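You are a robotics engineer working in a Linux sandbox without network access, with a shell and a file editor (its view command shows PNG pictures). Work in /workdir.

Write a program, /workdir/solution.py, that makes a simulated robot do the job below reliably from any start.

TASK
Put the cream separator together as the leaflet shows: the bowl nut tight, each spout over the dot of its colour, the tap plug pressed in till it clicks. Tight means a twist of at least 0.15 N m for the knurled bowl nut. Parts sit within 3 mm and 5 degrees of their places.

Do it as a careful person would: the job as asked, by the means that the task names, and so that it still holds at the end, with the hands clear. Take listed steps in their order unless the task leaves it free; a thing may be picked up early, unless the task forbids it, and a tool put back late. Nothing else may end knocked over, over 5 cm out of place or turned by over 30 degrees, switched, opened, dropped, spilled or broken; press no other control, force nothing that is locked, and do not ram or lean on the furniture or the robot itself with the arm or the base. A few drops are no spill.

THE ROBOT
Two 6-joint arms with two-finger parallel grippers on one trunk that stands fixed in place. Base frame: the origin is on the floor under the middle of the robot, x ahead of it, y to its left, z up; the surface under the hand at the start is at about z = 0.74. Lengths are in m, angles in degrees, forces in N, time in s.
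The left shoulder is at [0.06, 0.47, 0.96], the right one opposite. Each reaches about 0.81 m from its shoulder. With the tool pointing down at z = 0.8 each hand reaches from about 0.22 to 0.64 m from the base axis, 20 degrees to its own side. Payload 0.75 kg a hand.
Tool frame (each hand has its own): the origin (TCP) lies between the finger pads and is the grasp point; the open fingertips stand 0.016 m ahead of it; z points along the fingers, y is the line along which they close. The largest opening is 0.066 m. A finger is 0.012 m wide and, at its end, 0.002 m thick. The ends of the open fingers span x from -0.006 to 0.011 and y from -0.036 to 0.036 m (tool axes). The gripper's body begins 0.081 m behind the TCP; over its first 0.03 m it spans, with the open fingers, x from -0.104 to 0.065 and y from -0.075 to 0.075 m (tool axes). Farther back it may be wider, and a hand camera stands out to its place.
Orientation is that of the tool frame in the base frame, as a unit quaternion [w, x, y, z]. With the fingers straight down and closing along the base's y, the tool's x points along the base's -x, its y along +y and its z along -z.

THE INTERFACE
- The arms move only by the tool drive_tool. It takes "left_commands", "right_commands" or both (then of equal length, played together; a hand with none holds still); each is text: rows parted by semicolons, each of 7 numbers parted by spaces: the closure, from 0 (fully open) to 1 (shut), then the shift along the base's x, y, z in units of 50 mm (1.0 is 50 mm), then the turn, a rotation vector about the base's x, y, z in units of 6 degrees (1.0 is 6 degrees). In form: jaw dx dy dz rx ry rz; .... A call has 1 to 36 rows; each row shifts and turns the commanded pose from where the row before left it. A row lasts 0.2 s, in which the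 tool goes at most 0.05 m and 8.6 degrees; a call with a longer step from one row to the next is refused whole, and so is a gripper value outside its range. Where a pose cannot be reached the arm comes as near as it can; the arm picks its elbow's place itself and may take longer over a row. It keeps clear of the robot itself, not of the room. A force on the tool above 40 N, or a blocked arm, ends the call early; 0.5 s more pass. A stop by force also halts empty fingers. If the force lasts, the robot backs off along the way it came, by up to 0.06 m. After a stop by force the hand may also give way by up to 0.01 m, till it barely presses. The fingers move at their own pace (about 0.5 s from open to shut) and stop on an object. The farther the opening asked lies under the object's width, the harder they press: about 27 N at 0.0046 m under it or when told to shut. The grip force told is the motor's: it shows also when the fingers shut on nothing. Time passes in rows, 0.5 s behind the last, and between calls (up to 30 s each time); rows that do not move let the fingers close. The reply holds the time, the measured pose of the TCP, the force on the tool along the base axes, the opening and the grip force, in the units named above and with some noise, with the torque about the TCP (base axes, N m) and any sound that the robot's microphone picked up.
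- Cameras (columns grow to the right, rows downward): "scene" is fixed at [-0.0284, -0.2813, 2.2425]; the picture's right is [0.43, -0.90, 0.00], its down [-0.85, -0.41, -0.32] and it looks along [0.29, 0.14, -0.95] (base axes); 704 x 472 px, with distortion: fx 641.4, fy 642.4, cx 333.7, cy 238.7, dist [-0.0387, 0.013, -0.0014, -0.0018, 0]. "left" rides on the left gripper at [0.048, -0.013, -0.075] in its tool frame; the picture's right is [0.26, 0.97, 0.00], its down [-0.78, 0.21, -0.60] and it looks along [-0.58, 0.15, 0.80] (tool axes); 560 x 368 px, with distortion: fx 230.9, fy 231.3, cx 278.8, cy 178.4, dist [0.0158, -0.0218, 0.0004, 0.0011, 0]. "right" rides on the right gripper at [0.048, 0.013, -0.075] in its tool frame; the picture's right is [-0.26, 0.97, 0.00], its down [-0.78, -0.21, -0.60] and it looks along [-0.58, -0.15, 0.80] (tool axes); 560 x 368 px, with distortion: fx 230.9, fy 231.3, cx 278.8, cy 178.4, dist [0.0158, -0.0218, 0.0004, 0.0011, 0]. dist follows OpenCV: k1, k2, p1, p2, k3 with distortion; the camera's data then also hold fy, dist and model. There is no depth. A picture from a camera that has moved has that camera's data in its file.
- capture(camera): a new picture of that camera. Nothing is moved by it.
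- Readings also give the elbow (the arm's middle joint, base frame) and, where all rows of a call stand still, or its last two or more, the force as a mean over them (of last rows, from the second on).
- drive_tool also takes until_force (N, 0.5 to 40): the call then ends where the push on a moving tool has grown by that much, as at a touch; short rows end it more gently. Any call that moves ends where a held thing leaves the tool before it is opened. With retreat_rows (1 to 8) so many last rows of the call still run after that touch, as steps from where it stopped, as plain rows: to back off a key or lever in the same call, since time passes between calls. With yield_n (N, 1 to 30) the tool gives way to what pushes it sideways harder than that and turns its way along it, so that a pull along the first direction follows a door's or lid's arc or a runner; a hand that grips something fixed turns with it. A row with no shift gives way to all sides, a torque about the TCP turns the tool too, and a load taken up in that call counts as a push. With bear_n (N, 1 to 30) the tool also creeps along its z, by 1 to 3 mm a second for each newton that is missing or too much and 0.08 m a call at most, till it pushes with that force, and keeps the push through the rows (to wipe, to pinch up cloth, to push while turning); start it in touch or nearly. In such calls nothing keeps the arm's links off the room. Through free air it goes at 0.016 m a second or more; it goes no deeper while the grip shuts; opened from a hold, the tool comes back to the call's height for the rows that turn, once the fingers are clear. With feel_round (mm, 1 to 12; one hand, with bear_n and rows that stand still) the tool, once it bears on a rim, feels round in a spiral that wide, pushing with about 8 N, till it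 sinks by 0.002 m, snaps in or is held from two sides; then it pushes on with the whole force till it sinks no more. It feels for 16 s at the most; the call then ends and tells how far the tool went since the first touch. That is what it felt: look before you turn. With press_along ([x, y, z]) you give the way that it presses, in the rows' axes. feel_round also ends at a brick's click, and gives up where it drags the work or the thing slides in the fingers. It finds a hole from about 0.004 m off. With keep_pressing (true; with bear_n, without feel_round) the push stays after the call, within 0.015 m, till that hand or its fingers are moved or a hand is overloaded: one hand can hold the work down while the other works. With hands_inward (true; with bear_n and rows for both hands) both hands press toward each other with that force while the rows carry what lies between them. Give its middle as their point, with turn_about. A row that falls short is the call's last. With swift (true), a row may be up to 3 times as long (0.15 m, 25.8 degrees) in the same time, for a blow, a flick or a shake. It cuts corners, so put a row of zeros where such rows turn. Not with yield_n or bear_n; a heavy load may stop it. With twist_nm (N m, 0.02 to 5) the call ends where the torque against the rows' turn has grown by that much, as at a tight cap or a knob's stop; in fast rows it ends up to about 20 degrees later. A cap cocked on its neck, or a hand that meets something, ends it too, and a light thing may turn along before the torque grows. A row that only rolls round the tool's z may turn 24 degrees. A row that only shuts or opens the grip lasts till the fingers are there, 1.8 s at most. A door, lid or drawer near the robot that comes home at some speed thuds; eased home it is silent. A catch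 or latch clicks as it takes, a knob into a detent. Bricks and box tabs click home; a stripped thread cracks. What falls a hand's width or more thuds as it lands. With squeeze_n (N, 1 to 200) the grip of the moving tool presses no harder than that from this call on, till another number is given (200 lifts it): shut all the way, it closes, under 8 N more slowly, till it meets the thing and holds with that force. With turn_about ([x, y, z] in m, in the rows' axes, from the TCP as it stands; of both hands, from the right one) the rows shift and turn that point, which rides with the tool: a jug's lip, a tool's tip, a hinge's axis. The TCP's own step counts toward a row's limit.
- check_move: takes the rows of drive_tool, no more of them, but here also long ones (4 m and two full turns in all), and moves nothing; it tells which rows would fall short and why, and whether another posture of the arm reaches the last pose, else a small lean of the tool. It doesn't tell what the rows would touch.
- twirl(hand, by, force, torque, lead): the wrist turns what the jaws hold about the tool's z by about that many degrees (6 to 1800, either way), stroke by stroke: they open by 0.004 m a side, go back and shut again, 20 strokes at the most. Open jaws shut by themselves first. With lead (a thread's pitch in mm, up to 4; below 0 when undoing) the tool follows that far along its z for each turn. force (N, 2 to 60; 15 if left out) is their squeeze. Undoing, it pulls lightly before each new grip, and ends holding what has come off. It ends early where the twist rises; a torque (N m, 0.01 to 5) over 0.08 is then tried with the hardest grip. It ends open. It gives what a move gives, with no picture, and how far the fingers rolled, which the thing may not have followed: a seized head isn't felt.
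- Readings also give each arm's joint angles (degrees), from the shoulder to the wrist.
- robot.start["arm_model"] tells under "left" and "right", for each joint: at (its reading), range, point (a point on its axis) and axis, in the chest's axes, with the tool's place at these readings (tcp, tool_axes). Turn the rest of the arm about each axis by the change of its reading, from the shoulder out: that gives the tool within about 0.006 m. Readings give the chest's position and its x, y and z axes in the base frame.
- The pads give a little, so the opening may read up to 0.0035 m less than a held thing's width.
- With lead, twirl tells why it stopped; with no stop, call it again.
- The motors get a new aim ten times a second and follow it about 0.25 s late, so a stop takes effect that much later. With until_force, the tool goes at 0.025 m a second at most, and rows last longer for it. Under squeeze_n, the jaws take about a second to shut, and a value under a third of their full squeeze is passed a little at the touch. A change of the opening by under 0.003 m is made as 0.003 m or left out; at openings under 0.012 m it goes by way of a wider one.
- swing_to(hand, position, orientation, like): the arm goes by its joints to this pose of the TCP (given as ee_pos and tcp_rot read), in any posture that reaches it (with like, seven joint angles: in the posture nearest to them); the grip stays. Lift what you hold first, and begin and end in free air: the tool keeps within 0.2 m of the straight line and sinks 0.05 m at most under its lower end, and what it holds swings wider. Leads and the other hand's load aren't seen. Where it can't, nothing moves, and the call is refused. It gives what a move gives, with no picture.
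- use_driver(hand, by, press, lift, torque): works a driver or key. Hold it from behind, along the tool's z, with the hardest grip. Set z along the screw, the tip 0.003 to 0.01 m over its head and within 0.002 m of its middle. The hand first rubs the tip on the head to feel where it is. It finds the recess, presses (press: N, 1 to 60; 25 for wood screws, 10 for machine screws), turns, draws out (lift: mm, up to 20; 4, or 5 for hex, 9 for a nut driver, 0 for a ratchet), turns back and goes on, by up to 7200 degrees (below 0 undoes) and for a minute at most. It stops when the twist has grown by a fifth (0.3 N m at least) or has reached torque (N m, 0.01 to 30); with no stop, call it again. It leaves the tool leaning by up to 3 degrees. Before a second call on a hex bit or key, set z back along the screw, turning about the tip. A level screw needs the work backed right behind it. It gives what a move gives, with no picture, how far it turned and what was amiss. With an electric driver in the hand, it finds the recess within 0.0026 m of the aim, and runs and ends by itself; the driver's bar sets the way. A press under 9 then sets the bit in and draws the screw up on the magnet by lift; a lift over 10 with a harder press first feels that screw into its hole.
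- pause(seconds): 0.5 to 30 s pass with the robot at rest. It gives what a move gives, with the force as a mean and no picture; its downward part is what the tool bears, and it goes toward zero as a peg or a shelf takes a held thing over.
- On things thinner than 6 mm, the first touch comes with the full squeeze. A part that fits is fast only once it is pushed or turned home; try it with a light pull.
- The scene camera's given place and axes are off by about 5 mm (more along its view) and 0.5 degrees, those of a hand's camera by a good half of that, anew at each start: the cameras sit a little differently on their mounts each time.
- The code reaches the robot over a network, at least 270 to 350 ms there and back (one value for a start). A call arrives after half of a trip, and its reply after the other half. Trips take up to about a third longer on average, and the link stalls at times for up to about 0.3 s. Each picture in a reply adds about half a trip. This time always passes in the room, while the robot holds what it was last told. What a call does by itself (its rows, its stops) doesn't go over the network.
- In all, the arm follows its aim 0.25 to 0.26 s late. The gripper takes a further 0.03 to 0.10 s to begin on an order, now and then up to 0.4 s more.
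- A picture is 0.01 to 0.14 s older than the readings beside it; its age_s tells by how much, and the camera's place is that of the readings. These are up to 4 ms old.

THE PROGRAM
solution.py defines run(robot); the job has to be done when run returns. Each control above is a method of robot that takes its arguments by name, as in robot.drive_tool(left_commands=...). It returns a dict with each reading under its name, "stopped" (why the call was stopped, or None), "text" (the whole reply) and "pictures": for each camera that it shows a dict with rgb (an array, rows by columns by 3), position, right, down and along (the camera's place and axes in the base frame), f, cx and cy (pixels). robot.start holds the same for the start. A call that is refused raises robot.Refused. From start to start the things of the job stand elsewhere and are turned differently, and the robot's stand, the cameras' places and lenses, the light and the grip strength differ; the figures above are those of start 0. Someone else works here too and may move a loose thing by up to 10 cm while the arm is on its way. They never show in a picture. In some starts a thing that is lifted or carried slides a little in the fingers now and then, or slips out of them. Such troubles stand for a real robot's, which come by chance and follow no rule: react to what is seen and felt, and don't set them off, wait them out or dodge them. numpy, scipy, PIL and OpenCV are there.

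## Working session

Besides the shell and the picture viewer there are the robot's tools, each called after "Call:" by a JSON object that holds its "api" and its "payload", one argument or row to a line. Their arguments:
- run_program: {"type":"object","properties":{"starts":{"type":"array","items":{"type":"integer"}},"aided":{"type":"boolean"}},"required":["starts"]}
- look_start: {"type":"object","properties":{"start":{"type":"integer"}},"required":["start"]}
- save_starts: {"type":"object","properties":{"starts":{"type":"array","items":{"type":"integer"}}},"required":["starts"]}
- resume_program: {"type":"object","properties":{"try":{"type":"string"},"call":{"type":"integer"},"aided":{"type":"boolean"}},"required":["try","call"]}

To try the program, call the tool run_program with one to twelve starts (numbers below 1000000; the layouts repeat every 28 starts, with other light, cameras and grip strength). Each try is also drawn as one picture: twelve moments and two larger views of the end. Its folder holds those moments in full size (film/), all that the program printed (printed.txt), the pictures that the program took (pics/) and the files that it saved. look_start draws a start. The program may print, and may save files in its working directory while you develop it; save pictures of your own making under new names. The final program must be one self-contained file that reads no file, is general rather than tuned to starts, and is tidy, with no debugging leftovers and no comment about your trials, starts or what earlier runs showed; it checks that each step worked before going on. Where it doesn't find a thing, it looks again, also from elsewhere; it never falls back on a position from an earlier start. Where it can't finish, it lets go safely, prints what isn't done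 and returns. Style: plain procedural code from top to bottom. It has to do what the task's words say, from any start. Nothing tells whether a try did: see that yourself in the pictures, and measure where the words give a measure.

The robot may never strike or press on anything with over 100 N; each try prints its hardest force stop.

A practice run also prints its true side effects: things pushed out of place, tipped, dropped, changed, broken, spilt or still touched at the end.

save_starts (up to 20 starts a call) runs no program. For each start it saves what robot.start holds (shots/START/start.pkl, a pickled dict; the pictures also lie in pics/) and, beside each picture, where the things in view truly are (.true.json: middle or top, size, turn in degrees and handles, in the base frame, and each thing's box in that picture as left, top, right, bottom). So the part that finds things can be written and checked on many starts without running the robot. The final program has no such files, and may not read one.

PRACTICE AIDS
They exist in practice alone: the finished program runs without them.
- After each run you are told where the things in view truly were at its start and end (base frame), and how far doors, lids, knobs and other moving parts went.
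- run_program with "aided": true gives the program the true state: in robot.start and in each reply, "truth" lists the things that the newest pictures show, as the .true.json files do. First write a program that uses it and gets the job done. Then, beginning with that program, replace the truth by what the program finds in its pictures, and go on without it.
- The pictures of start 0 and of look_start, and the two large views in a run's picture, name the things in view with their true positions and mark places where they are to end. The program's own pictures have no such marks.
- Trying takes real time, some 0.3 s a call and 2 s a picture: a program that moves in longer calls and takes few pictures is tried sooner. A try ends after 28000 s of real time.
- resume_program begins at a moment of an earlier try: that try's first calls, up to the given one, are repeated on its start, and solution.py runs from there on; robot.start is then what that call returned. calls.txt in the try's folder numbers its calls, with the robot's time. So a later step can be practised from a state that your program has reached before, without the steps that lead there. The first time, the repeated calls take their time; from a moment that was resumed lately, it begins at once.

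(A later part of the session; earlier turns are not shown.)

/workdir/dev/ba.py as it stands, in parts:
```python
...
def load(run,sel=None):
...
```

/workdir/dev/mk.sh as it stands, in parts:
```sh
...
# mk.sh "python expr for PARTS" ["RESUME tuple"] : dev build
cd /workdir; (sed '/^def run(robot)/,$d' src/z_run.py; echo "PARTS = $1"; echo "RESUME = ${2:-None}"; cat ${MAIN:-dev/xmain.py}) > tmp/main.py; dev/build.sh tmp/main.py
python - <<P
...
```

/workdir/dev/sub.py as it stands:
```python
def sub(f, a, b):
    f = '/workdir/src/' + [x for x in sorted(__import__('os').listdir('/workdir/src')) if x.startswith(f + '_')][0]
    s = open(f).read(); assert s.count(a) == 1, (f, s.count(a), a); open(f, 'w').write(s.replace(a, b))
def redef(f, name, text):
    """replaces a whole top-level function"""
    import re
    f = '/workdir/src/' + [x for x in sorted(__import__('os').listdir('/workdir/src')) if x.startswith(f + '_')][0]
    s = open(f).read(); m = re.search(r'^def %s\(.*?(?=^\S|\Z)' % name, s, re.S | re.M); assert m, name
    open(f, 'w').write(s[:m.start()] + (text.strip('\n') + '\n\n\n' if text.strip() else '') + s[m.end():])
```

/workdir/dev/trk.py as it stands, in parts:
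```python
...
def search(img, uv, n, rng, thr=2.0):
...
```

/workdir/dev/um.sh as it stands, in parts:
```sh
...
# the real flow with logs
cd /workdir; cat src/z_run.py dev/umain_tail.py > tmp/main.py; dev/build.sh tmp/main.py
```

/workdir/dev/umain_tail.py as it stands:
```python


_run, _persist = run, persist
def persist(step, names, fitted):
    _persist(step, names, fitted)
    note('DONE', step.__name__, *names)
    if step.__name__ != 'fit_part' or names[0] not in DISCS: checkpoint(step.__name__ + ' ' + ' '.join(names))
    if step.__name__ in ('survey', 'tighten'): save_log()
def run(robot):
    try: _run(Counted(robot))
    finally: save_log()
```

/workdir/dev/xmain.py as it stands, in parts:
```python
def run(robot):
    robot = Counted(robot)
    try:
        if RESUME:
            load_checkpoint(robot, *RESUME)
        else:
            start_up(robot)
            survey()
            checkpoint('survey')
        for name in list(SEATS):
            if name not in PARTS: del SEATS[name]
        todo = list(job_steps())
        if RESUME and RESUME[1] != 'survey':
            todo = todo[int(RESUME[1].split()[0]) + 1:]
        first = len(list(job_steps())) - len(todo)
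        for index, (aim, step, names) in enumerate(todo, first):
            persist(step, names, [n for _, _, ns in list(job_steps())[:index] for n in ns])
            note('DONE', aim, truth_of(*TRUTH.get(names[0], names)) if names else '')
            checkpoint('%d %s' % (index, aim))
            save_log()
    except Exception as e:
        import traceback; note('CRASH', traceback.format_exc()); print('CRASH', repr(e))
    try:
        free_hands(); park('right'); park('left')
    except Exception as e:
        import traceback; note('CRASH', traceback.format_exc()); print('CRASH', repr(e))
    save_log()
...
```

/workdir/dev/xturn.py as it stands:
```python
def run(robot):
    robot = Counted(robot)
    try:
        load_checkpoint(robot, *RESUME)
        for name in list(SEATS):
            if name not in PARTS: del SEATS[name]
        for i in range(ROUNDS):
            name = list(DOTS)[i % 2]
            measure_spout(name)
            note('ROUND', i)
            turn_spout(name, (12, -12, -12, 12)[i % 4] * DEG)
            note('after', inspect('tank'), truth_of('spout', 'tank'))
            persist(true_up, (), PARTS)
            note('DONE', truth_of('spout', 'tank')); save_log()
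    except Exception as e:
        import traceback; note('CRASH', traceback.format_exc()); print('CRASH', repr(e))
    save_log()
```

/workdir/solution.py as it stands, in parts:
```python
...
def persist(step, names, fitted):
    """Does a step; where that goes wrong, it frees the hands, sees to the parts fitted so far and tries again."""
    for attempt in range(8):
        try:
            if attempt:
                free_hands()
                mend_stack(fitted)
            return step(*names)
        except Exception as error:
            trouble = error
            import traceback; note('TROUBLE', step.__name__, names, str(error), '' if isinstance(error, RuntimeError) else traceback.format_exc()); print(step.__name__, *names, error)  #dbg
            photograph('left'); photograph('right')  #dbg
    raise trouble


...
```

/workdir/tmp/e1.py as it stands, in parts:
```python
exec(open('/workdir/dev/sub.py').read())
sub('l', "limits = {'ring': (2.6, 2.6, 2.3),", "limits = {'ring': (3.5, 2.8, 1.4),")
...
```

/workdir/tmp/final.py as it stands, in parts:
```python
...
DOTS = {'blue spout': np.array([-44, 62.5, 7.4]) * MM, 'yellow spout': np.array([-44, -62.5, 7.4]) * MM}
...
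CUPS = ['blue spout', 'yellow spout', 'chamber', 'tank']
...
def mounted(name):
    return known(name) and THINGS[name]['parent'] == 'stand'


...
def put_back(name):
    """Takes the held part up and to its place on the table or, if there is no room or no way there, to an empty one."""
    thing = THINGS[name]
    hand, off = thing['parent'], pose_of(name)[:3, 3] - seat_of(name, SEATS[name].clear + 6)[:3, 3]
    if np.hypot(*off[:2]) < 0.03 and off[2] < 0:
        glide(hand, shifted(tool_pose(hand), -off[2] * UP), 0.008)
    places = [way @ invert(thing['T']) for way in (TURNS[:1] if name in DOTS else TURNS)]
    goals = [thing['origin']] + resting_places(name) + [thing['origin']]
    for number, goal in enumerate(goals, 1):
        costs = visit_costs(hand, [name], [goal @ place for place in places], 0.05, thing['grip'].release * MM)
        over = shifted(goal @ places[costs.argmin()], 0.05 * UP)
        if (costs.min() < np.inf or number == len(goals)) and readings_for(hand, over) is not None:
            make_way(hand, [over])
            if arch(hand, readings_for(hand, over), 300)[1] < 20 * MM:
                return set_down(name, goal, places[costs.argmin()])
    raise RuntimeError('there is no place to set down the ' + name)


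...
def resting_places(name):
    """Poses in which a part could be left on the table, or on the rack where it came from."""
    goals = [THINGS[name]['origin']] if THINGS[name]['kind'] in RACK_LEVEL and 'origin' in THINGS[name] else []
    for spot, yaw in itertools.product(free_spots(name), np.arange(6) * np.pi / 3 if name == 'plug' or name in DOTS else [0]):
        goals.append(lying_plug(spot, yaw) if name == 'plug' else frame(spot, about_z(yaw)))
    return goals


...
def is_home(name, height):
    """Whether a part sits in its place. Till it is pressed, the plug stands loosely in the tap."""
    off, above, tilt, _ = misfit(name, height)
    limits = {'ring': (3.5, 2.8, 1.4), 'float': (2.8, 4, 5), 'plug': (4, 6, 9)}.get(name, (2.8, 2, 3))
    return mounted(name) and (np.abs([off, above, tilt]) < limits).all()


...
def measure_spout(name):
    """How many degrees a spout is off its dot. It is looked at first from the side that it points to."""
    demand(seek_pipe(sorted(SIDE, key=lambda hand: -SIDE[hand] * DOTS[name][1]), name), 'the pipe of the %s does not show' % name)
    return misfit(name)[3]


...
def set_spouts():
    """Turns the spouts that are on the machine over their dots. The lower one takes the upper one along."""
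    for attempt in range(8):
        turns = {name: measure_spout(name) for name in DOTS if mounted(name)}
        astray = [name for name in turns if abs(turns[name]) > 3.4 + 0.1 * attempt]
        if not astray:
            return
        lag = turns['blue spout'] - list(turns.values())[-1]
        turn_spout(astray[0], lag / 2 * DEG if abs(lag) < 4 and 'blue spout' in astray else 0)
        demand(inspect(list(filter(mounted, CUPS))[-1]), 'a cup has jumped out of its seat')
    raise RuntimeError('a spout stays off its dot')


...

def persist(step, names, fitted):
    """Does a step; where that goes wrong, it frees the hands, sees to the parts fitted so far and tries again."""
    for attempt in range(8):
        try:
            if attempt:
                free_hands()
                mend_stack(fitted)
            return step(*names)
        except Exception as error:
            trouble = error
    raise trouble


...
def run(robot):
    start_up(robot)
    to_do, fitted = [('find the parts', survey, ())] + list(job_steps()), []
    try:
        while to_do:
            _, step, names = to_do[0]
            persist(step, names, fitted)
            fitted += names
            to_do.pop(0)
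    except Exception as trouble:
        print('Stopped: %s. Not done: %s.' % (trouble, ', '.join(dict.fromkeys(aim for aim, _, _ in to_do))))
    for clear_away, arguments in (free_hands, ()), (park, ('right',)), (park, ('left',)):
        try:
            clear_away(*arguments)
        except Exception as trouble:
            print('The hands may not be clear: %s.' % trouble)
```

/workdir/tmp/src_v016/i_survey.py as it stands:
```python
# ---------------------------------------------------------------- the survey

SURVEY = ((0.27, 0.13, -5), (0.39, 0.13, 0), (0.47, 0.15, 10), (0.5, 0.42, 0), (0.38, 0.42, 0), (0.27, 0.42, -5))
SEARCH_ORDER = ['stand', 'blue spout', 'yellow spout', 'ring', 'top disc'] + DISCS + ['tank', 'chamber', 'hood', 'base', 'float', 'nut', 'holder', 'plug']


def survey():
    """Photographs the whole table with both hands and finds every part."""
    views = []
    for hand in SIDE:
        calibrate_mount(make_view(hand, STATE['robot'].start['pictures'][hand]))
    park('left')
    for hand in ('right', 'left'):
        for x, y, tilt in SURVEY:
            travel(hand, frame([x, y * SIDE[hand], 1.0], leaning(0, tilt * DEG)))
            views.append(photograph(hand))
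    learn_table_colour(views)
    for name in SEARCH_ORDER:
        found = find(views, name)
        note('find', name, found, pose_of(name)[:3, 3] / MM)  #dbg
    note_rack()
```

```bash
cd /workdir; cat src/i_survey.py; sed -n 1,200p src/f_find.py
```

```text
# ---------------------------------------------------------------- looking round

SURVEY = ((0.27, 0.13, -5), (0.39, 0.13, 0), (0.47, 0.15, 10), (0.5, 0.42, 0), (0.38, 0.42, 0), (0.27, 0.42, -5))
SEARCH_ORDER = ['stand', 'blue spout', 'yellow spout', 'ring', 'top disc', 'tank', 'chamber', *DISCS,
                'hood', 'base', 'float', 'nut', 'holder']


def jitter():
    return STATE['chance'].uniform([-20, -20, 0], [5, 20, 25]) * MM


def coverage(view, spots):
    """Which places of a grid over the table lie well within a view."""
    points = carry(invert(camera_pose(view)), spots.reshape(-1, 3))
    shown = np.linalg.norm(points, axis=1) < 0.42
    shown[shown] = uncovered(view, None, points[shown])
    return cv2.blur(shown.reshape(spots.shape[:2]).astype(np.float32), (3, 3)) ** 3


def search(name, views=()):
    """Looks for a thing from one place after another, each time where most shows of what is still unseen."""
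    spots, views = table_grid(0.03, 0.01), list(views)
    chances = np.exp(-(np.linalg.norm(spots - pose_of(name)[:3, 3], axis=-1) / 0.13) ** 2) + 0.02
    for view in views:
        chances *= 1 - 0.8 * coverage(view, spots)
    lookouts = []
    for hand, x, y, azimuth in itertools.product(SIDE, (0.27, 0.38, 0.49, 0.58), (-0.05, 0.1, 0.25, 0.42), (-70, -10, 50)):
        for z in (1.0, 1.12):
            T = frame([x, y * SIDE[hand], z] + jitter(), leaning(azimuth * SIDE[hand] * DEG, 5 * DEG))
            q = readings_for(hand, T)
            if posture_cost(q) < 5 and arm_room(hand, [q])[0] > 0.03:
                lookouts.append((hand, T, coverage(blank_view(hand, q), spots)))
                break
    for tried in range(10):
        hand, T, shown = lookouts.pop(int(np.argmax([(chances * lookout[2]).sum() for lookout in lookouts])))
        make_way(hand, [T])
        ARMS[hand]['jaw'] = 0.0
        travel(hand, T)
        views.append(photograph(hand))
        track_neighbours(views[-1])
        note('search', name, hand, T[:3, 3] / MM)  #dbg
        if find_plug(views, 0.72 - 0.03 * tried) if name == 'plug' else find(views, name, 0.52, True):
            note('found', name, pose_of(name)[:3, 3] / MM)  #dbg
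            return True
        chances *= 1 - 0.8 * shown
    return False


def find_dots(views):
    """Turns the stand's frame to where its two coloured dots show."""
    yaws, votes = np.arange(-180, 180, 0.25) * DEG, 0
    patch = np.array([[x, y, 0] for x in range(-9, 10, 2) for y in range(-9, 10, 2) if np.hypot(x, y) < 9.3]) * MM
    for view in witnesses(views, 'stand'):
        let_wander(view['hand'], view['q'])
        fit = fit_pose(view, 'stand')
        for name in DOTS if fit and fit['quality'] > 0.5 else ():
            points = np.concatenate([carry(fit['T'], (DOTS[name] + patch) @ about_z(yaw).T) for yaw in yaws])
            shares = pixel_values(tint_map(view, TINT[name]), project(view, points)).reshape(len(yaws), -1).mean(1)
            middles = carry(fit['T'], [about_z(yaw) @ DOTS[name] for yaw in yaws])
            votes += (shares * uncovered(view, 'stand', middles) * ~blocked('stand', fit['T'], middles)) ** 4
    demand(np.max(votes) > 0.3, 'the dots are nowhere to be seen')
    note('dots', float(yaws[np.argmax(votes)] / DEG), float(np.max(votes)))  #dbg
    THINGS['stand']['T'] = THINGS['stand']['T'] @ frame(R=about_z(yaws[np.argmax(votes)]))


def find_all(views):
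    """Finds first what is plain to see and then, where that leaves room, the rest."""
    for name in SEARCH_ORDER + ['plug']:
        believe(name, frame([0.43, 0, TABLE]), np.zeros(6), kind='disc' if name in DISCS else name)
        THINGS[name]['lost'] = True
    demand(find(views, 'stand', 0.45) or search('stand', views), 'the stand is nowhere to be seen')
    find_leaflet(views)
    for least, name in itertools.product((0.6, 0.5), SEARCH_ORDER):
        if not known(name):
            find(views, name, least)
            note('find', name, least, known(name), pose_of(name)[:3, 3] / MM)  #dbg


def survey():
    """Photographs the whole table with both hands and finds every part. A second time, it looks from other places."""
    views, aside = [], jitter() * bool(THINGS)
    for hand in ('right', 'left'):
        park(other_hand(hand))
        for x, y, tilt in SURVEY:
            travel(hand, frame([x, y * SIDE[hand], 1.0] + aside, leaning(0, tilt * DEG)))
            views.append(photograph(hand))
    forget_things()
    learn_table_colour(views)
    find_all(views)
    for name in SEARCH_ORDER:
        if not known(name) and name != 'holder':
            demand(search(name, views), 'the %s is nowhere to be seen' % name)
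    find_dots(views)
    find_leaflet(views)
    note_rack()
    demand(find_plug(views, 0.7) or search('plug', views), 'the plug is nowhere to be seen')


# ---------------------------------------------------------------- finding things

RACK_LEVEL = {'ring': 18 * MM, 'disc': 19 * MM, 'top disc': 19 * MM}
TINT = {'stand': 'red', 'ring': 'red', 'blue spout': 'blue', 'yellow spout': 'yellow', 'top disc': 'yellow', 'nut': 'yellow',
        'disc': 'metal', 'base': 'metal', 'hood': 'metal', 'chamber': 'metal', 'tank': 'metal', 'float': 'white',
        'plug': 'white', 'holder': 'wood'}
DISCS = ['disc %d' % number for number in range(1, 7)]


def table_grid(pitch, height=0.0):
    x, y = np.meshgrid(np.arange(0.17, 0.82, pitch), np.arange(-0.76, 0.76, pitch), indexing='ij')
    return np.stack([x, y, np.full_like(x, TABLE + height)], -1)


def to_pixels(view, points):
    return project(view, carry(invert(camera_pose(view)), points))


def hues(rgb):
    rgb = rgb.astype(np.float32) + 8
    return np.stack([np.log(rgb[..., 1] / rgb[..., 0]), np.log(rgb[..., 2] / rgb[..., 0]), np.log(rgb.max(-1))], -1)


def learn_table_colour(views):
    """Colours are judged against the table's, which undoes each camera's cast and the light's."""
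    for hand, arm in ARMS.items():
        samples = []
        for view in views:
            if view['hand'] == hand:
                at = to_pixels(view, table_grid(0.01)[6:-14, 15:-15].reshape(-1, 3))
                samples.append(pixel_values(view['rgb'], at[pixel_values(view['clear'], at) > 0]))
        arm['table colour'] = np.median(hues(np.concatenate(samples)), 0)


def tint_map(view, tint):
    if tint not in view:
        colours = hues(cv2.GaussianBlur(view['rgb'], (0, 0), 0.7))
        green, blue, bright = np.moveaxis(colours - ARMS[view['hand']]['table colour'], -1, 0)
        view[tint] = (view['clear'] * {
            'red': (green < -0.45) & (bright > -1.2),
            'blue': (green > 0.4) & (blue > 1.2),
            'yellow': (green > -0.3) & (blue < 2.3 * np.clip(green, 0, 0.3) - 0.25) & (bright > -0.5),
            'metal': (green > 0.05) & (blue > 0.2) & (blue < 1.0) & (bright > -0.9),
            'white': (green > 0.12) & (blue > 0.35) & (blue < 1.1) & (bright > -0.15),
            'wood': (np.abs(green) < 0.25) & (blue > -0.35) & (blue < 0.35),
            'pale': (green > 0.1) & (blue > 0.35) & (blue < 1.1) & (bright > -0.7),
            'black': (green > -0.25) * np.clip(-2 * bright - 0.8, 0, 1)}[tint]).astype(np.float32)
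    return view[tint]


def tint_share(view, name, T):
    kind = THINGS[name]['kind']
    points = surface_points(kind, T)
    points = points[uncovered(view, name, points)]
    return pixel_values(tint_map(view, TINT[kind]), project(view, points)).mean() if len(points) else 0.0


def accept(view, name, fit, least):
    """Takes a fit into the filter if it is a good one."""
    good = fit is not None and (fit['shown'] > 0.25 or fit['count'] > 60) and fit['quality'] > least and fit['surprise'] < 30
    record('fit', name, fit and {k: v for k, v in fit.items()}, good)  #dbg
    if good:
        absorb(view, name, fit)
    return fit if good else None


def track(view, name, least=0.45, limit=60):
    return accept(view, name, fit_pose(view, name, limit=limit), least)


def track_neighbours(view, skip=None):
    """Sharpens the arm's calibration on the things round about, and notes those that are plainly gone."""
    camera = camera_pose(view)[:3, 3]
    distances = {name: np.linalg.norm(pose_of(name, view)[:3, 3] - camera) for name, thing in THINGS.items()
                 if not thing['lost'] and thing['parent'] is None and name != skip}
    for name in sorted(distances, key=distances.get):
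        fit = fit_pose(view, name) if distances[name] < 0.3 else None
        if fit and not accept(view, name, fit, 0.55) and name != 'stand':
            THINGS[name]['lost'] = fit['shown'] > 0.8 and fit['count'] > 40 and fit['quality'] < 0.26
            if THINGS[name]['lost']: note('gone', name, fit['quality'])  #dbg


def upright_candidates(view, kind, level):
    """Places on the table where a thing of this kind may stand, with their scores, best first."""
    room, tint = invert(camera_pose(view)), tint_map(view, TINT[kind])
    outline = SHAPES[kind][0]['outline']
    middle = outline[:, 1].max() / 2
    tiles = table_grid(0.05, level).reshape(-1, 3)
    near = cv2.blur(tint, (41, 41))
    inside = carry(room, tiles + middle * UP)
    in_range = (np.linalg.norm(inside, axis=1) < 0.5) & (inside[:, 2] > 0.05)
    tiles = tiles[in_range & (pixel_values(near, project(view, inside)) > 0.01)]
    offsets = np.stack(np.meshgrid(*[np.arange(-25, 26, 1.0) * MM] * 2, [0]), -1).reshape(-1, 3)
    found = []
    for tile in tiles:
        T = room @ frame(tile)
        points, tangents = visible_edges(view, kind, T, max(3.0, outline[:, 0].max() / (7 * MM)), 1)
        at, normals = edge_pixels(view, T, points, tangents)
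        skin = project(view, surface_points(kind, T))
        centres = project(view, carry(T, offsets + middle * UP))
        shifts = np.rint(centres - centres[len(centres) // 2]).astype(int)
        reach = min(np.abs(shifts).max(), 50)
        tinted = sum_over_shifts([tint] * len(skin), skin, reach) / len(skin)
        if tinted.max() > 0.25:
            scores = cv2.dilate(match_scores(view, at, normals, reach), np.ones((2, 2))) * np.minimum(tinted / 0.4, 1)
            scores = pixel_values(scores, shifts + reach)
            found.append((scores.max(), frame(tile + offsets[scores.argmax()])))
    return sorted(found, key=lambda candidate: -candidate[0])


def ground(points):
    """The height of what a thing would lie on at these places: the table or the stand's plate."""
    x, y, _ = np.moveaxis(carry(invert(pose_of('stand')), points), -1, 0) / MM
    return TABLE + PLATE[2][1] * MM * ((x > PLATE[0][0]) & (x < PLATE[0][1]) & (np.abs(y) < PLATE[1][1]))


def lying_plug(centre, yaw):
    """The plug's pose as it rests there with its head toward the yaw: its weight as low as the ground lets it be."""
    along = np.array([0, 8, 16, 26, 36, 46, 56, 64, 70, 76, 81]) * MM
    radius = np.array([4.4, 4.4, 7.6, 5, 5, 5, 5, 11.7, 11.7, 11.7, 11.7]) * MM
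    lowest = ground(centre + np.outer(along - 41 * MM, about_z(yaw)[:, 0])) + radius
    slopes = np.arange(-0.1, 0.3, 0.005)
    heights = (lowest - np.outer(slopes, along - 55 * MM)).max(1)
    slope = slopes[heights.argmin()]
    R = about_z(yaw) @ about_y(np.pi / 2 - slope)
    return frame(np.r_[centre[:2], heights.min() - 14 * MM * slope] - 41 * MM * R[:, 2], R)


def table_maps(views, grid, wanted):
    """The pictures merged on a grid over the table: how pale and how black each place is, and how well it shows."""
    sums = np.zeros((3,) + wanted.shape, np.float32)
    for view in views:
        points = carry(invert(camera_pose(view)), grid)
        distances = np.linalg.norm(points, axis=-1)
        shown = wanted & (distances < 0.48)
        shown[shown] = uncovered(view, None, points[shown])
        at = project(view, points).astype(np.float32)
        tints = [cv2.remap(tint_map(view, tint), at[..., 0], at[..., 1], cv2.INTER_LINEAR) for tint in ('pale', 'black')]
        sums += np.array(tints + [np.ones(shown.shape)]) * shown * (0.25 / distances) ** 2
    return sums / (sums[2] + 0.1)


def stencil(reach, pitch, yaw):
    """Distances along and across a direction from the middle of a square of grid places, in mm."""
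    x, y = np.mgrid[-reach:reach + 1, -reach:reach + 1] * pitch
    return x * np.cos(yaw) + y * np.sin(yaw), np.abs(y * np.cos(yaw) - x * np.sin(yaw))


def share(image, part):
    return cv2.filter2D(image, -1, part / part.sum())


def find_leaflet(views):
    """The leaflet is an obstacle. Its foot shows behind the stand as a pale strip with bare table before it and at both ends."""
    STATE['leaflet'], grid, best = [], table_grid(5 * MM), 0.25
    pale, _, seen = table_maps(views, grid, grid[..., 0] > pose_of('stand')[0, 3])
    for yaw in np.arange(-20, 21, 2) * DEG:
        along, across = stencil(50, 5, yaw)
        strip, before = (along > 0) & (along < 25), (along > -25) & (along < 0) & (across < 210)
        scores = share(pale, strip & (across < 210)) * share(seen - pale, before)
        scores -= 0.2 * share(pale, strip & (np.abs(across - 228) < 12))
        scores *= grid[..., 0] > pose_of('stand')[0, 3] + PLATE[0][1] * MM
        if scores.max() > best:
            best, foot = scores.max(), frame(grid.reshape(-1, 3)[scores.argmax()], about_z(yaw) @ about_y(26 * DEG))
            STATE['leaflet'] = [box(foot, (0, 60), (-211, 211), (-20, 310))]
    note('leaflet', float(best), STATE['leaflet'] and (foot[:3, 3] - pose_of('stand')[:3, 3]) / MM)  #dbg


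def find_plug(views, least):
    """Searches the table and the stand's plate for a pale stick with a black end."""
    grid, best = table_grid(2.5 * MM), least
    grid[..., 2] = cv2.blur(ground(grid), (17, 17)) + 9 * MM
    bare = (np.abs(grid - pose_of('stand')[:3, 3] - [0.1, 0, 0]) < [0.29, 0.55, 1]).all(-1)
    for back, half in STATE['rack']:
        bare &= (np.abs(carry(back, grid)) > half + 4 * MM)[..., :2].any(-1)
    for back, half in STATE['leaflet']:
        behind, aside, _ = np.moveaxis(carry(back, grid) + half * [1, 0, 0], -1, 0)
        bare &= (behind < -18 * MM) | (np.abs(aside) > half[1] + np.maximum(behind, 0))
    pale, black, seen = table_maps(views, grid, bare)
    for yaw in np.arange(0, 360, 7.5) * DEG:
        along, across = stencil(22, 2.5, yaw)
        shaft, head = (along > -40) & (along < 21) & (across < 3.5), (np.abs(along - 32) < 8) & (across < 9)
        beside = (along > -52) & (along < 21) & (across < 14) & ((across > 9) | (along < -44))
        stick = np.maximum(share(pale, shaft) - 1.5 * share(pale, beside), 0) / (0.25 + 0.75 * share(seen, shaft))
        scores = np.sqrt(stick * np.maximum(share(black - pale, head) + 0.15, 0) / (0.4 + 0.75 * share(seen, head)))
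        if scores.max() > best:
            best = scores.max()
            believe('plug', lying_plug(grid.reshape(-1, 3)[scores.argmax()], yaw), loose_spread('plug', 3))
    note('plug score', float(best), footprint('plug')[0] / MM, pose_of('plug')[:3, 2])  #dbg
    return known('plug')


def pipe_yaw(view, name, T, limit):
    """How far a spout's pipe has swung from the pose T, by where its colour shows round the cup, and how surely."""
    yaws, seen = np.arange(-limit, limit, 2) * DEG, invert(camera_pose(view)) @ T
    axis = carry(SHAPES[name][1]['place'], np.outer(np.arange(62, 114, 4) * MM, UP))
    points = np.concatenate([axis @ about_z(yaw).T for yaw in yaws])
    free = uncovered(view, name, carry(seen, points)) & ~hidden(points, invert(seen)[:3, 3], SHAPES[name][0]['outline'] * 1.06)
    coloured = pixel_values(tint_map(view, TINT[name]), project(view, carry(seen, points))) * free
    shares = coloured.reshape(len(yaws), -1).sum(1) / (free.reshape(len(yaws), -1).sum(1) + 3)
```

```bash
cd /workdir; cat dev/t82.py; python dev/t82.py slips 2>&1 | cut -c1-200 | tail -40
```

```text
# presses: drift against the spouts' turn; slips
import pickle,glob,re,sys,types,os
import numpy as np
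for d in sorted(glob.glob('/workdir/runs/02[7-9]_*')+glob.glob('/workdir/runs/03*_*')):
    f=d+'/notes.pkl'
    if not os.path.exists(f):
        if not os.path.exists(d+'/log.pkl'): continue
        try: L=pickle.load(open(d+'/log.pkl','rb'))
        except Exception: continue
        pickle.dump([e for e in L if e[0]=='note'],open(f,'wb'))
    N=pickle.load(open(f,'rb')); T=[e[2] for e in N]
    if sys.argv[1]=='slips':
        plans=0
        for i,t in enumerate(T):
            plans+=t.startswith('closed')
            if 'left the tool' in t or 'slipped out' in t or 'slid too far' in t:
                print(d[-12:],'grip',plans,t[8:40],'row' in t and re.search(r'row \d+',t)[0] or t[-25:],'| before:',T[i-1][:30],'| next:',next((x[:50] for x in T[i+1:] if x.startswith(('DONE','TROUBLE'))),''))
        continue
    for i,t in enumerate(T):
        if t.startswith('press with'):
            j=i+1; dr=[]
            while j<len(T) and not T[j].startswith(('DONE','TROUBLE')):
                m=re.match(r'press (\d+) \[(.*?)\]',T[j])
                if m: dr.append((int(m[1]),*map(float,m[2].split())))
                j+=1
            ang=lambda seq,n: next((float(x.split('[')[1].strip(']').split()[3]) for x in seq if x.startswith('turned '+n)),np.nan)
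            if dr:
                dr=np.array(dr); r=np.hypot(dr[:,1],dr[:,2])
                print(d[-12:],t[11:].ljust(18),'F %2d'%dr[-1,0],'drift max %.1f'%r.max(),' '.join('%.1f'%x for x in r).ljust(32),'blue %+5.1f yellow %+5.1f'%(ang(T[j:],'blue')-ang(T[i::-1],'blue'),ang(T[j:],'yellow')-ang(T[i::-1],'yellow')),T[j][:7])
/027_start55 grip 13 press_plug () stopped in row 6 ( row 6 | before: sight tank 0.70 moved [ 1.2  0 | next: TROUBLE press_plug () the tank is nowhere to be se
/029_start34 grip 4 fit_part ('chamber',) stopped in row 7 | before: sight chamber 0.72 moved [-5.6 | next: 
/029_start34 grip 4 aceback (most recent call last): row 7 | before: TROUBLE fit_part ('chamber',)  | next: 
/030_start52 grip 3 fit_part ('hood',) stopped in ro row 8 | before: sight hood 0.85 moved [-0.7  0 | next: TROUBLE fit_part ('hood',) it does not sit right 
/030_start52 grip 6 fit_part ('hood',) stopped in ro row 11 | before: closed [ 0.  -0.3 -0.1] after  | next: TROUBLE fit_part ('hood',) it does not sit right 
/030_start55 grip 3 fit_part ('hood',) stopped in ro row 8 | before: closed [-0.2  0.7  0.2] after  | next: TROUBLE fit_part ('hood',) it does not sit right 
/030_start55 grip 7 fit_part ('hood',) stopped in ro row 6 | before: closed [ 0.1  0.1 -0.5] after  | next: 
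/030_start55 grip 7 aceback (most recent call last): row 6 | before: TROUBLE fit_part ('hood',) sto | next: 
/031_start28 grip 10 fit_part ('plug',) stopped in ro row 8 | before: closed [0.2 0.9 0.3] after [-1 | next: TROUBLE fit_part ('plug',) it does not go in 
/031_start45 grip 1 fit_part ('base',) stopped in ro row 10 | before: closed [0.7 0.7 1.1] after [0. | next: DONE fit the base [('bowl base', [0.455, -0.15], [
/031_start55 grip 4 lay_out_plug () stopped in row 6 row 6 | before: closed [ 0.1  0.2 -1.5] after  | next: TROUBLE lay_out_plug () stopped in row 3 (right ha
/031_start55 grip 5 lay_out_plug () stopped in row 3 row 3 | before: closed [ 0.1 -0.5 -1.3] after  | next: TROUBLE lay_out_plug () stopped in row 3 (right ha
/031_start55 grip 6 lay_out_plug () stopped in row 3 row 3 | before: closed [ 0.7 -0.3 -1.6] after  | next: TROUBLE lay_out_plug () the grip missed it 
/032_start64 grip 4 fit_part ('disc 1',) stopped in  row 7 | before: closed [-0.1 -0.5 -1.5] after  | next: DONE fit the disc 1 []
/032_start73 grip 10 fit_part ('hood',) stopped in ro row 7 | before: closed [-0.2 -0.8 -0. ] after  | next: DONE fit the hood [('bowl hood', [0.455, -0.15], [
/032_start73 grip 21 fit_part ('tank',) stopped in ro row 17 | before: sight tank 0.85 moved [  3.6   | next: TROUBLE fit_part ('tank',) the tank is nowhere to 
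/033_start85 grip 2 fit_part ('ring',) stopped in ro row 5 | before: watch r ring 0.71 [0.72, 0.75] | next: TROUBLE fit_part ('ring',) no hand can bring it ho
/033_start99 grip 19 fit_part ('plug',) stopped in ro row 8 | before: draw out [ -0. -40.   0.] 14.0 | next: DONE fit_part plug
034_start100 grip 1 lay_out_plug () stopped in row 1 row 1 | before: draw out [-60.   0.   0.] 14.0 | next: DONE bring the plug within reach 
/034_start49 grip 4 fit_part ('chamber',) stopped in row 7 | before: sight chamber 0.72 moved [-3.6 | next: TROUBLE fit_part ('chamber',) the chamber is nowhe
/034_start55 grip 1 lay_out_plug () stopped in row 6 row 6 | before: put back plug 1 1.11 | next: TROUBLE lay_out_plug () a part is no longer where 
/034_start64 grip 4 fit_part ('chamber',) it has sli id too far to be carried  | before: sight chamber 0.66 moved [-1.3 | next: DONE fit the chamber [('skim milk ', [0.437, -0.12
```

```bash
cd /workdir; python - <<'P'
import pickle,glob,re,os
import numpy as np
rows=[]
for d in sorted(glob.glob('runs/029_*')+glob.glob('runs/03*_*')):
    f=d+'/notes.pkl'
    if not os.path.exists(f): continue
    N=pickle.load(open(f,'rb')); T=[e[2] for e in N]
    for i,t in enumerate(T):
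        m=re.match(r'sight (chamber|tank|yellow spout|blue spout) (\S+) moved \[(.*?)\]',t)
        if m and T[i-1].startswith('closed'):
            v=np.array(m[3].split(),float)
            nxt=next((x for x in T[i+1:] if x.startswith(('sight','TROUBLE'))),'')
            m2=re.match(r'sight .*? moved \[(.*?)\]',nxt)
            rows.append((m[1],np.linalg.norm(v[3:]),d[-12:],v,re.sub(' +',' ',T[i-1])[7:75],(' '.join(m2[1].split()) if m2 else nxt[8:60]), t.split('w ')[-1]))
for name in ('chamber','tank','yellow spout'):
    R=sorted([r for r in rows if r[0]==name],key=lambda r:-r[1]); print(name,len(R), np.round([r[1] for r in R],0))
    for r in R[:8]: print('  ',r[2],r[3],r[4],'w',r[6],'->',r[5])
P
```

```text
chamber 63 [8. 8. 7. 7. 6. 6. 6. 6. 6. 5. 5. 5. 5. 5. 5. 4. 4. 4. 4. 4. 4. 4. 3. 3.
 3. 3. 3. 3. 3. 3. 3. 3. 3. 3. 3. 3. 2. 2. 2. 2. 2. 2. 2. 2. 2. 2. 2. 1.
 1. 1. 1. 1. 1. 1. 1. 1. 1. 1. 1. 1. 0. 0. 0.]
   /033_start90 [-4.9  0.3  2.7  4.3 -0.4  7.2] [ 0.7 0.1 -0. ] after [-0.1 0.5 -0.2] width 5.80 33.50 w 5.80 -> 0. -0. -0.1 0.3 0. 0.5
   /029_start35 [-5.2  0.   1.9  3.   0.1  7.4] [ 0.7 -0.6 -0.1] after [-0.3 -1.2 0. ] width 4.80 33.40 w 4.80 -> 0.1 -0. 0.1 0.2 -0. 0.1
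   /031_start41 [-5.8  0.2  2.9  3.3  0.3  6.7] [ 1.1 0.5 -1.3] after [-1. -0.3 -1.7] width 5.10 33.10 w 5.10 -> -0.1 -0. -0. -0. -0.1 0.
   /034_start51 [-6.   1.2  2.5  2.  -0.8  6.4] [ 1. -0.4 -0.1] after [-0.1 -1.2 -0. ] width 5.60 28.70 w 5.60 -> -0. 0. 0.1 0.2 -0.1 0.2
   /034_start81 [-4.1 -0.1  2.2  2.9 -0.2  5.7] [ 0.8 0.4 -0.4] after [-0.1 -0.2 -0. ] width 5.60 33.10 w 5.60 -> 0.1 -0.2 0.1 0.3 -0. -0.2
   /032_start81 [-4.3 -0.1  2.3  2.8 -0.2  5.6] [ 0.5 -0.4 -0. ] after [-0.4 -0.6 0. ] width 5.60 33.90 w 5.60 -> 0.2 -0.2 0.1 0.2 0. -0.3
   /031_start45 [-4.5 -0.5  2.7  3.1 -0.4  5.1] [-1. 0.7 -0.1] after [-0.9 0.2 0.2] width 5.70 29.10 w 5.70 -> 0.2 -0.1 0.1 0.4 0. 0.2
   /033_start86 [-7.4  1.9  3.2  0.  -2.1  5.5] [-0.3 0.3 1.2] after [-0.7 -0.3 0.9] width 5.50 31.60 w 5.50 -> 0.2 -0.2 0.1 0.2 0. -0.2
tank 60 [13.  7.  6.  6.  5.  5.  5.  5.  5.  4.  4.  4.  4.  4.  4.  4.  4.  4.
  4.  4.  4.  3.  3.  3.  3.  3.  3.  3.  3.  3.  3.  3.  3.  3.  3.  3.
  3.  3.  3.  2.  2.  2.  2.  2.  2.  2.  2.  2.  2.  2.  2.  2.  2.  2.
  2.  1.  1.  1.  1.  1.]
   /032_start73 [  3.6  14.7  31.9 -12.5   0.5  -3.7] [-0.2 -0. -0.8] after [-0.9 0.5 -0. ] width 2.50 29.50 w 2.30 -> fit_part ('tank',) stopped in row 17 (right hand): t
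   /033_start98 [-7.1 -1.   3.5 -2.3  0.1 -6.3] [ 0.2 -0.3 0.5] after [-1.1 -0.9 1.4] width 2.40 29.10 w 2.40 -> 0.1 0. 0.4 -0.2 0. -0.1
   /031_start53 [-6.8 -0.5  3.6  2.7  0.3  5.7] [-0.7 0.4 -0.9] after [-1.1 0. -0.7] width 2.10 32.00 w 2.10 -> 2.6 -1.3 5.4 1.2 0.4 -0.1
   033_start103 [-1.7 -4.5  6.7  5.2 -0.4  2.1] [-0.6 0.6 -0.5] after [-1.8 0.1 -0.7] width 2.90 33.20 w 2.90 -> 0.1 -0.3 0.5 0.1 -0.1 -0.5
   /029_start37 [-4.1  2.2  4.7 -4.  -0.1 -3.7] [0.7 0.2 1.1] after [-0.7 0.2 1. ] width 3.10 33.30 w 3.20 -> 0.3 0.3 0.3 -0.1 -0.1 0.4
   /029_start38 [-1.6 -4.5  6.   5.  -0.4  1.5] [-0.4 0.1 0.1] after [-2.7 0.6 -0.6] width 2.70 28.90 w 2.70 -> 0.2 -0.4 0.5 0.2 0.1 -0.4
   /034_start51 [-8.  -1.1  3.9 -1.6 -0.6 -4.7] [0.8 0.4 0.2] after [-0. 0.1 0.6] width 3.00 29.00 w 3.00 -> 0.4 0.3 0.2 -0.2 0. 0.2
   /032_start61 [-5.8 -1.5  6.   3.4 -0.2  3.6] [-0.9 0.7 -1.2] after [-1.3 1.1 -1.1] width 3.10 32.80 w 3.30 -> 0.5 -0.3 0.2 -0. 0.2 -0.5
yellow spout 64 [6. 6. 6. 5. 5. 5. 4. 4. 4. 4. 4. 4. 4. 4. 4. 4. 4. 3. 3. 3. 3. 3. 3. 3.
 3. 3. 3. 3. 3. 2. 2. 2. 2. 2. 2. 2. 2. 2. 2. 2. 2. 1. 1. 1. 1. 1. 1. 1.
 1. 1. 1. 1. 1. 1. 1. 1. 1. 1. 1. 1. 0. 0. 0. 0.]
   /032_start69 [-4.5 -0.   1.8 -1.7 -0.1 -6.1] [-0.3 -0.6 -1.1] after [-0.9 -0.5 -0.9] width 5.50 32.60 w 5.50 -> 0.4 0.2 0. -0.1 0. 0.6
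   /031_start41 [-5.3  0.1  1.4 -1.8 -0.1 -5.8] [-0. -0.3 -0.9] after [-1.3 -0.5 -0.7] width 5.40 33.00 w 5.40 -> 0.3 0.2 -0.1 -0.1 0.1 0.4
   /032_start73 [ 1.6 -1.9 15.4  0.6 -0.  -5.9] [ 0.4 1. -1.1] after [-0.2 0.9 -0.9] width 4.90 30.00 w 4.70 -> 0. -0.2 0.3 0.2 0. -0.5
   /031_start35 [-5.   0.1  1.8 -1.9 -0.2 -5. ] [-0.2 0.8 0.6] after [-0.8 0.9 0.5] width 5.80 33.30 w 5.80 -> 0.3 0.2 0.1 -0.2 0.1 0.
   /029_start28 [-4.4  0.2  1.3 -1.7  0.1 -4.9] [-0. -0.1 -0.9] after [ 0.2 -0.7 -0.7] width 4.90 32.80 w 4.90 -> 0.1 0.1 0.1 -0.2 -0. 0.1
   /033_start93 [-4.3  0.2  0.9  1.  -0.1  4.9] [ 0.4 -0.8 -0.4] after [ 0.8 -0.6 -0.2] width 5.80 26.60 w 5.80 -> 0.2 -0.1 0. 0.2 0. -0.1
   /029_start36 [ 0.1 -0.8 -0.6  2.3  0.9  3.6] [-0.6 0.2 0.6] after [ 1. -0.3 1.8] width 5.60 31.00 w 5.60 -> -1.5 -0.2 0.2 1. -0.1 3.4
   /031_start55 [-4.1 -0.3  0.5 -0.3 -0.2 -4.2] [ 0.3 0.9 -0.5] after [ 0.7 0.9 -0.2] width 4.80 32.50 w 4.80 -> -0.8 0.3 0.9 -0.4 -2.4 -0.4
```

```bash
cd /workdir; python - <<'P'
import pickle,glob,re,os
import numpy as np
E=[]
for d in sorted(glob.glob('runs/03[1-4]_*')):
    f=d+'/notes.pkl'
    if not os.path.exists(f): continue
    T=[e[2] for e in pickle.load(open(f,'rb'))]
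    for i,t in enumerate(T):
        if t.startswith('DONE') and ('cream spou' in t or 'skim milk' in t):
            for nm,key,goal in (('blue','skim milk ',124.8),('yellow','cream spou',-124.8)):
                m=re.search(r"\('%s', \[.*?\], \[.*?\], (\S+?), "%key,t)
                last=next((x for x in T[i::-1] if x.startswith('turned '+nm)),None)
                j=next((k for k in range(i,-1,-1) if T[k].startswith('turned '+nm)),None)
                if m and last and i-j<6:
                    E.append((float(last.split('[')[1].strip(']').split()[3])-(float(m[1])-goal),nm,d[-12:],t[5:25]))
e=np.array([x[0] for x in E]); print(len(e), e.mean(), e.std(), np.round(np.sort(e),1))
P
grep -n "turned\b" src/*.py | head -5; sed -n 75,158p src/j_watch.py
```

```text
47 0.1680851063829788 0.769389474173953 [-1.3 -1.2 -0.9 -0.9 -0.8 -0.8 -0.7 -0.6 -0.6 -0.5 -0.4 -0.4 -0.4 -0.3
 -0.2 -0.1 -0.1 -0.1 -0.1 -0.  -0.   0.1  0.1  0.2  0.2  0.3  0.3  0.4
  0.4  0.4  0.4  0.4  0.5  0.5  0.5  0.5  0.8  0.8  0.9  0.9  0.9  1.
  1.   1.2  1.3  1.5  2.8]
src/a_geometry.py:65:    """T shifted by step[:3] and turned about its own origin by step[3:]."""
src/j_watch.py:27:    """How far a part is from home: sideways and upward in mm, tilted and turned in degrees."""
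src/j_watch.py:29:    turned = np.arctan2(T[1, 0], T[0, 0]) if name in DOTS else 0
src/j_watch.py:30:    return np.array([np.hypot(*T[:2, 3]) / MM, T[2, 3] / MM, np.arccos(min(T[2, 2], 1)) / DEG, turned / DEG])
src/j_watch.py:98:    """Allows for a thing having shifted by so much, and turned about a point, since it was last seen."""
        if index - stays in (15, 20) and len(choices) > 4:
            break
        q = readings_for(hand, T)
        if posture_cost(q) < np.inf and arm_room(hand, [q])[0] > 0.02 and arms_apart(hand, [q], busy_joints)[0] > 0.026:
            view = blank_view(hand, q)
            view['other_hand'] = (busy[0] if busy else tool_pose(other)), view['other_hand'][1]
            choices.append((merit(view) - 0.15 * posture_cost(q) + 0.35 * (index < stays), index))
    for _, index in sorted(choices, reverse=True):
        if index < stays:
            return
        if arch(hand, readings_for(hand, posts[index]))[1] < 6 * MM:
            note('post', hand, index, len(choices))  #dbg
            return travel(hand, posts[index])
    note('no post', hand)  #dbg
    park(hand)


def face_seat(hand, name, busy=()):
    size = max(footprint(name)[1], footprint(SEATS[name].onto)[1])
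    take_post(hand, seat_of(name)[:3, 3] + 0.02 * UP, size, lambda view: seat_merit(view, name), busy)


def loosen(name, spread, pivot=None):
    """Allows for a thing having shifted by so much, and turned about a point, since it was last seen."""
    thing = THINGS[name]
    steps = np.eye(6) if pivot is None else step_twists(np.eye(3), pivot - thing['T'][:3, 3])
    STATE['P'][np.ix_(thing['slot'], thing['slot'])] += steps * np.square(spread) @ steps.T


def loosen_turn(name, angle, pivot):
    """Allows for a held thing having swung about a line through a point, along its own axis."""
    thing = THINGS[name]
    step = step_twists(np.eye(3), pivot - thing['T'][:3, 3])[:, 3:] @ thing['T'][:3, 2] * angle
    STATE['P'][np.ix_(thing['slot'], thing['slot'])] += np.outer(step, step)


def loosen_cups():
    """Whatever touches the cups may slide them within their play and spin them."""
    for level, name in enumerate(filter(mounted, CUPS), 1):
        loosen(name, spread_of(0.45 * np.sqrt(level), 0.1, 0.1, 3 if name in DOTS else 0))


def hunt(view, name, pivot, least=0.45, shift=3, tip=4):
    """Fits a thing that may have shifted and tipped about a point by more than a single fit would find."""
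    thing, start = THINGS[name], THINGS[name]['T']
    steps = step_twists(np.eye(3), pivot - start[:3, 3]) * np.repeat([shift * MM, tip * DEG], 3)
    loosen(name, np.repeat([1.2 * MM, 1.5 * DEG], 3), pivot)
    best = -np.inf, start
    for index, guess in enumerate(np.random.default_rng(0).normal(size=(60, 6)) @ steps.T):
        thing['T'] = nudged(start, guess) if index % 3 == 2 or 0 < index < 20 else nudged(best[1], 0.5 * guess * (index > 0))
        fit = fit_pose(view, name)
        if fit is not None and fit['shown'] > 0.2:
            T = thing['T'] @ invert(fit['prior']) @ fit['T']
            strayed = np.linalg.norm(np.linalg.solve(steps, difference(T, start)))
            best = max(best, (fit['quality'] - 0.015 * strayed, T), key=lambda trial: trial[0])
    thing['T'] = best[1] if best[0] > least - 0.03 else start
    loosen(name, np.repeat([2 * MM, 2 * DEG], 3), pivot)
    return track(view, name, least, 1)


def view_machine(hand, skip=None):
    """Takes a picture and measures in it what shows of the machine."""
    view = photograph(hand)
    view['fits'] = []  #dbg
    for name in tower():
        if name != skip:
            track(view, name)
            view['fits'].append(last_quality())  #dbg
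    return view


def watch(hand, name):
    """Measures a part against the machine in one picture."""
    before = misfit(name)  #dbg
    view = view_machine(hand, name)
    fit = fit_pose(view, name)
    if fit and fit['count'] > 100 and fit['quality'] < 0.4:
        hunt(view, name, THINGS[name]['T'][:3, 3], 0.5, 5)
        note('watch hunts')  #dbg
    else:
        accept(view, name, fit, 0.4)
    note('watch', hand[0], name, last_quality(), view['fits'], before, misfit(name))  #dbg
```

```bash
cd /workdir; python - <<'P'
exec(open('/workdir/dev/sub.py').read())
sub('k', """    goals = [thing['origin']] + resting_places(name) + [thing['origin']]
""", """    goals = sorted(resting_places(name), key=lambda goal: np.linalg.norm((goal - thing['origin']) * [1, 1, 1, 30]))
    goals = [thing['origin']] + goals + [thing['origin']]
""")
sub('k', "if there is no room or no way there, to an empty one.", "if there is no room or no way there, to the next empty one.")
sub('l', """    limits = {'ring': (3.5, 2.8, 1.4), 'float': (2.8, 4, 5), 'plug': (4, 6, 9)}.get(name, (2.8, 2, 3))
""", """    usual = (3.8, 2, 3) if name in CUPS else (2.8, 2, 3)
    limits = {'ring': (3.5, 2.8, 1.4), 'float': (2.8, 4, 5), 'plug': (4, 6, 9)}.get(name, usual)
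""")
sub('l', """    for attempt in range(8):
        turns = {name: measure_spout(name) for name in DOTS if mounted(name)}
        astray = [name for name in turns if abs(turns[name]) > 3.4 + 0.1 * attempt]
""", """    allowed = 3.9 if mounted('plug') else 3.4
    for attempt in range(8):
        turns = {name: measure_spout(name) for name in DOTS if mounted(name)}
        astray = [name for name in turns if abs(turns[name]) > allowed + 0.08 * attempt]
""")
sub('n', "def persist(step, names, fitted):", "def persist(aim, step, names, fitted):")
sub('n', """            trouble = error
""", """            trouble = error
            print('Trouble in trying to %s: %s.' % (aim, trouble))
""")
sub('n', "; print(step.__name__, *names, error)  #dbg", "  #dbg")
sub('z', """            _, step, names = to_do[0]
            persist(step, names, fitted)
""", """            aim, step, names = to_do[0]
            persist(aim, step, names, fitted)
""")
for f, a, b in (('dev/xmain.py', 'persist(step,', 'persist(aim, step,'), ('dev/xturn.py', 'persist(true_up', "persist('x', true_up"), ('dev/umain_tail.py', 'persist(step,', 'persist(aim, step,')):
    s = open(f).read(); open(f, 'w').write(s.replace(a, b))
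P
export OMP_NUM_THREADS=1; python dev/final.py /workdir/solution.py; wc solution.py; grep -n "dbg\|note(\|record(\|open(\|pickle" solution.py; (python dev/dry.py 21 cups x | cut -c1-900) & (python dev/dry.py 4 cups x | cut -c1-900); wait
```

```text
unused ['run']
2549 lines
  2549  16066 120350 solution.py
Traceback (most recent call last):
  File "/workdir/dev/dry.py", line 92, in <module>
    for n in sys.argv[1].split(','): dry(int(n))
                                     ~~~^^^^^^^^
  File "/workdir/dev/dry.py", line 82, in dry
    try: step(*names)
         ~~~~^^^^^^^^
  File "/workdir/dev/dry.py", line 62, in extra_turns
    try: measure_spout(name); turn_spout(name, 0)
                              ~~~~~~~~~~^^^^^^^^^
  File "/workdir/src/l_check.py", line 172, in turn_spout
    take_readings(STATE['robot'].pause(seconds=3))
                  ~~~~~^^^^^^^^^
KeyError: 'robot'
Traceback (most recent call last):
  File "/workdir/dev/dry.py", line 92, in <module>
    for n in sys.argv[1].split(','): dry(int(n))
                                     ~~~^^^^^^^^
  File "/workdir/dev/dry.py", line 82, in dry
    try: step(*names)
         ~~~~^^^^^^^^
  File "/workdir/dev/dry.py", line 62, in extra_turns
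    try: measure_spout(name); turn_spout(name, 0)
                              ~~~~~~~~~~^^^^^^^^^
  File "/workdir/src/l_check.py", line 172, in turn_spout
    take_readings(STATE['robot'].pause(seconds=3))
                  ~~~~~^^^^^^^^^
KeyError: 'robot'
```

```bash
cd /workdir; cat dev/final.py; sed -n 1,60p solution.py
```

```text
# final.py [out] : tidy build, and a report of unused names and long lines
import ast, glob, re, sys, builtins
text = ''.join(open(f).read().rstrip('\n') + '\n\n\n' for f in sorted(glob.glob('/workdir/src/*.py')))
text = ''.join(l for l in text.splitlines(True) if '#dbg' not in l)
text = re.sub(r'\n{4,}', '\n\n\n', text).rstrip('\n') + '\n'
out = sys.argv[1] if len(sys.argv) > 1 else '/workdir/tmp/final.py'
open(out, 'w').write(text)
tree = ast.parse(text)
loads = {}
for n in ast.walk(tree):
    if isinstance(n, ast.Name) and isinstance(n.ctx, ast.Load): loads[n.id] = loads.get(n.id, 0) + 1
top = set()
for n in tree.body:
    if isinstance(n, ast.FunctionDef):
        if n.name in top: print('twice', n.name)
        top.add(n.name)
    elif isinstance(n, ast.Assign): top |= {x.id for t in n.targets for x in ast.walk(t) if isinstance(x, ast.Name)}
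    elif isinstance(n, (ast.Import, ast.ImportFrom)): top |= {a.asname or a.name for a in n.names}
print('unused', [n for n in top if n not in loads])
for f in tree.body:
    if isinstance(f, ast.FunctionDef):
        st = {x.id for x in ast.walk(f) if isinstance(x, ast.Name) and isinstance(x.ctx, ast.Store)} | {x.arg for x in ast.walk(f) if isinstance(x, ast.arg)}
        st |= {x.name for x in ast.walk(f) if isinstance(x, ast.ExceptHandler)}
        ld = {x.id for x in ast.walk(f) if isinstance(x, ast.Name) and isinstance(x.ctx, ast.Load)}
        if st - ld - {'_', None}: print('unused local', f.name, st - ld - {'_'})
        if ld - st - top - set(dir(builtins)): print('UNDEFINED', f.name, ld - st - top - set(dir(builtins)))
        if st & top: print('shadows', f.name, st & top)
print(len(text.splitlines()), 'lines')
for i, l in enumerate(text.splitlines(), 1):
    if len(l) > 130: print(i, len(l), l.strip()[:200])
"""Puts the cream separator together with two soft arms, guided by their hand cameras."""
import collections
import itertools

import cv2
import numpy as np
from scipy.spatial.distance import cdist

MM, DEG = 0.001, np.pi / 180
TABLE = 0.74
UP = np.array([0.0, 0.0, 1.0])
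STATE = {}
ARMS = {}
THINGS = {}

# ---------------------------------------------------------------- geometry

UPPER_ARM, FOREARM, WRIST, ELBOW_BEND = 0.3059, 0.300, 0.1997, 11.2 * DEG
SIDE = {'left': 1.0, 'right': -1.0}
JOINT_LOW = np.array([-170, -95, 24, -165, 12, -168]) * DEG
JOINT_HIGH = np.array([170, 68.5, 165, 165, 120, 168]) * DEG


def turn(vector):
    return cv2.Rodrigues(np.asarray(vector, float))[0]


def turn_vector(R):
    skew = np.array([R[2, 1] - R[1, 2], R[0, 2] - R[2, 0], R[1, 0] - R[0, 1]]) / 2
    size = np.linalg.norm(skew)
    return skew * np.arctan2(size, (np.trace(R) - 1) / 2) / max(size, 1e-12)


def about_y(angle):
    c, s = np.cos(angle), np.sin(angle)
    return np.array([[c, 0, s], [0, 1, 0], [-s, 0, c]])


def about_z(angle):
    c, s = np.cos(angle), np.sin(angle)
    return np.array([[c, -s, 0], [s, c, 0], [0, 0, 1]])


def frame(position=(0, 0, 0), R=None):
    T = np.eye(4)
    T[:3, 3] = position
    if R is not None:
        T[:3, :3] = R
    return T


def invert(T):
    return frame(-T[:3, :3].T @ T[:3, 3], T[:3, :3].T)


def carry(T, points):
    return np.asarray(points) @ T[:3, :3].T + T[:3, 3]


def shifted(T, shift):
```

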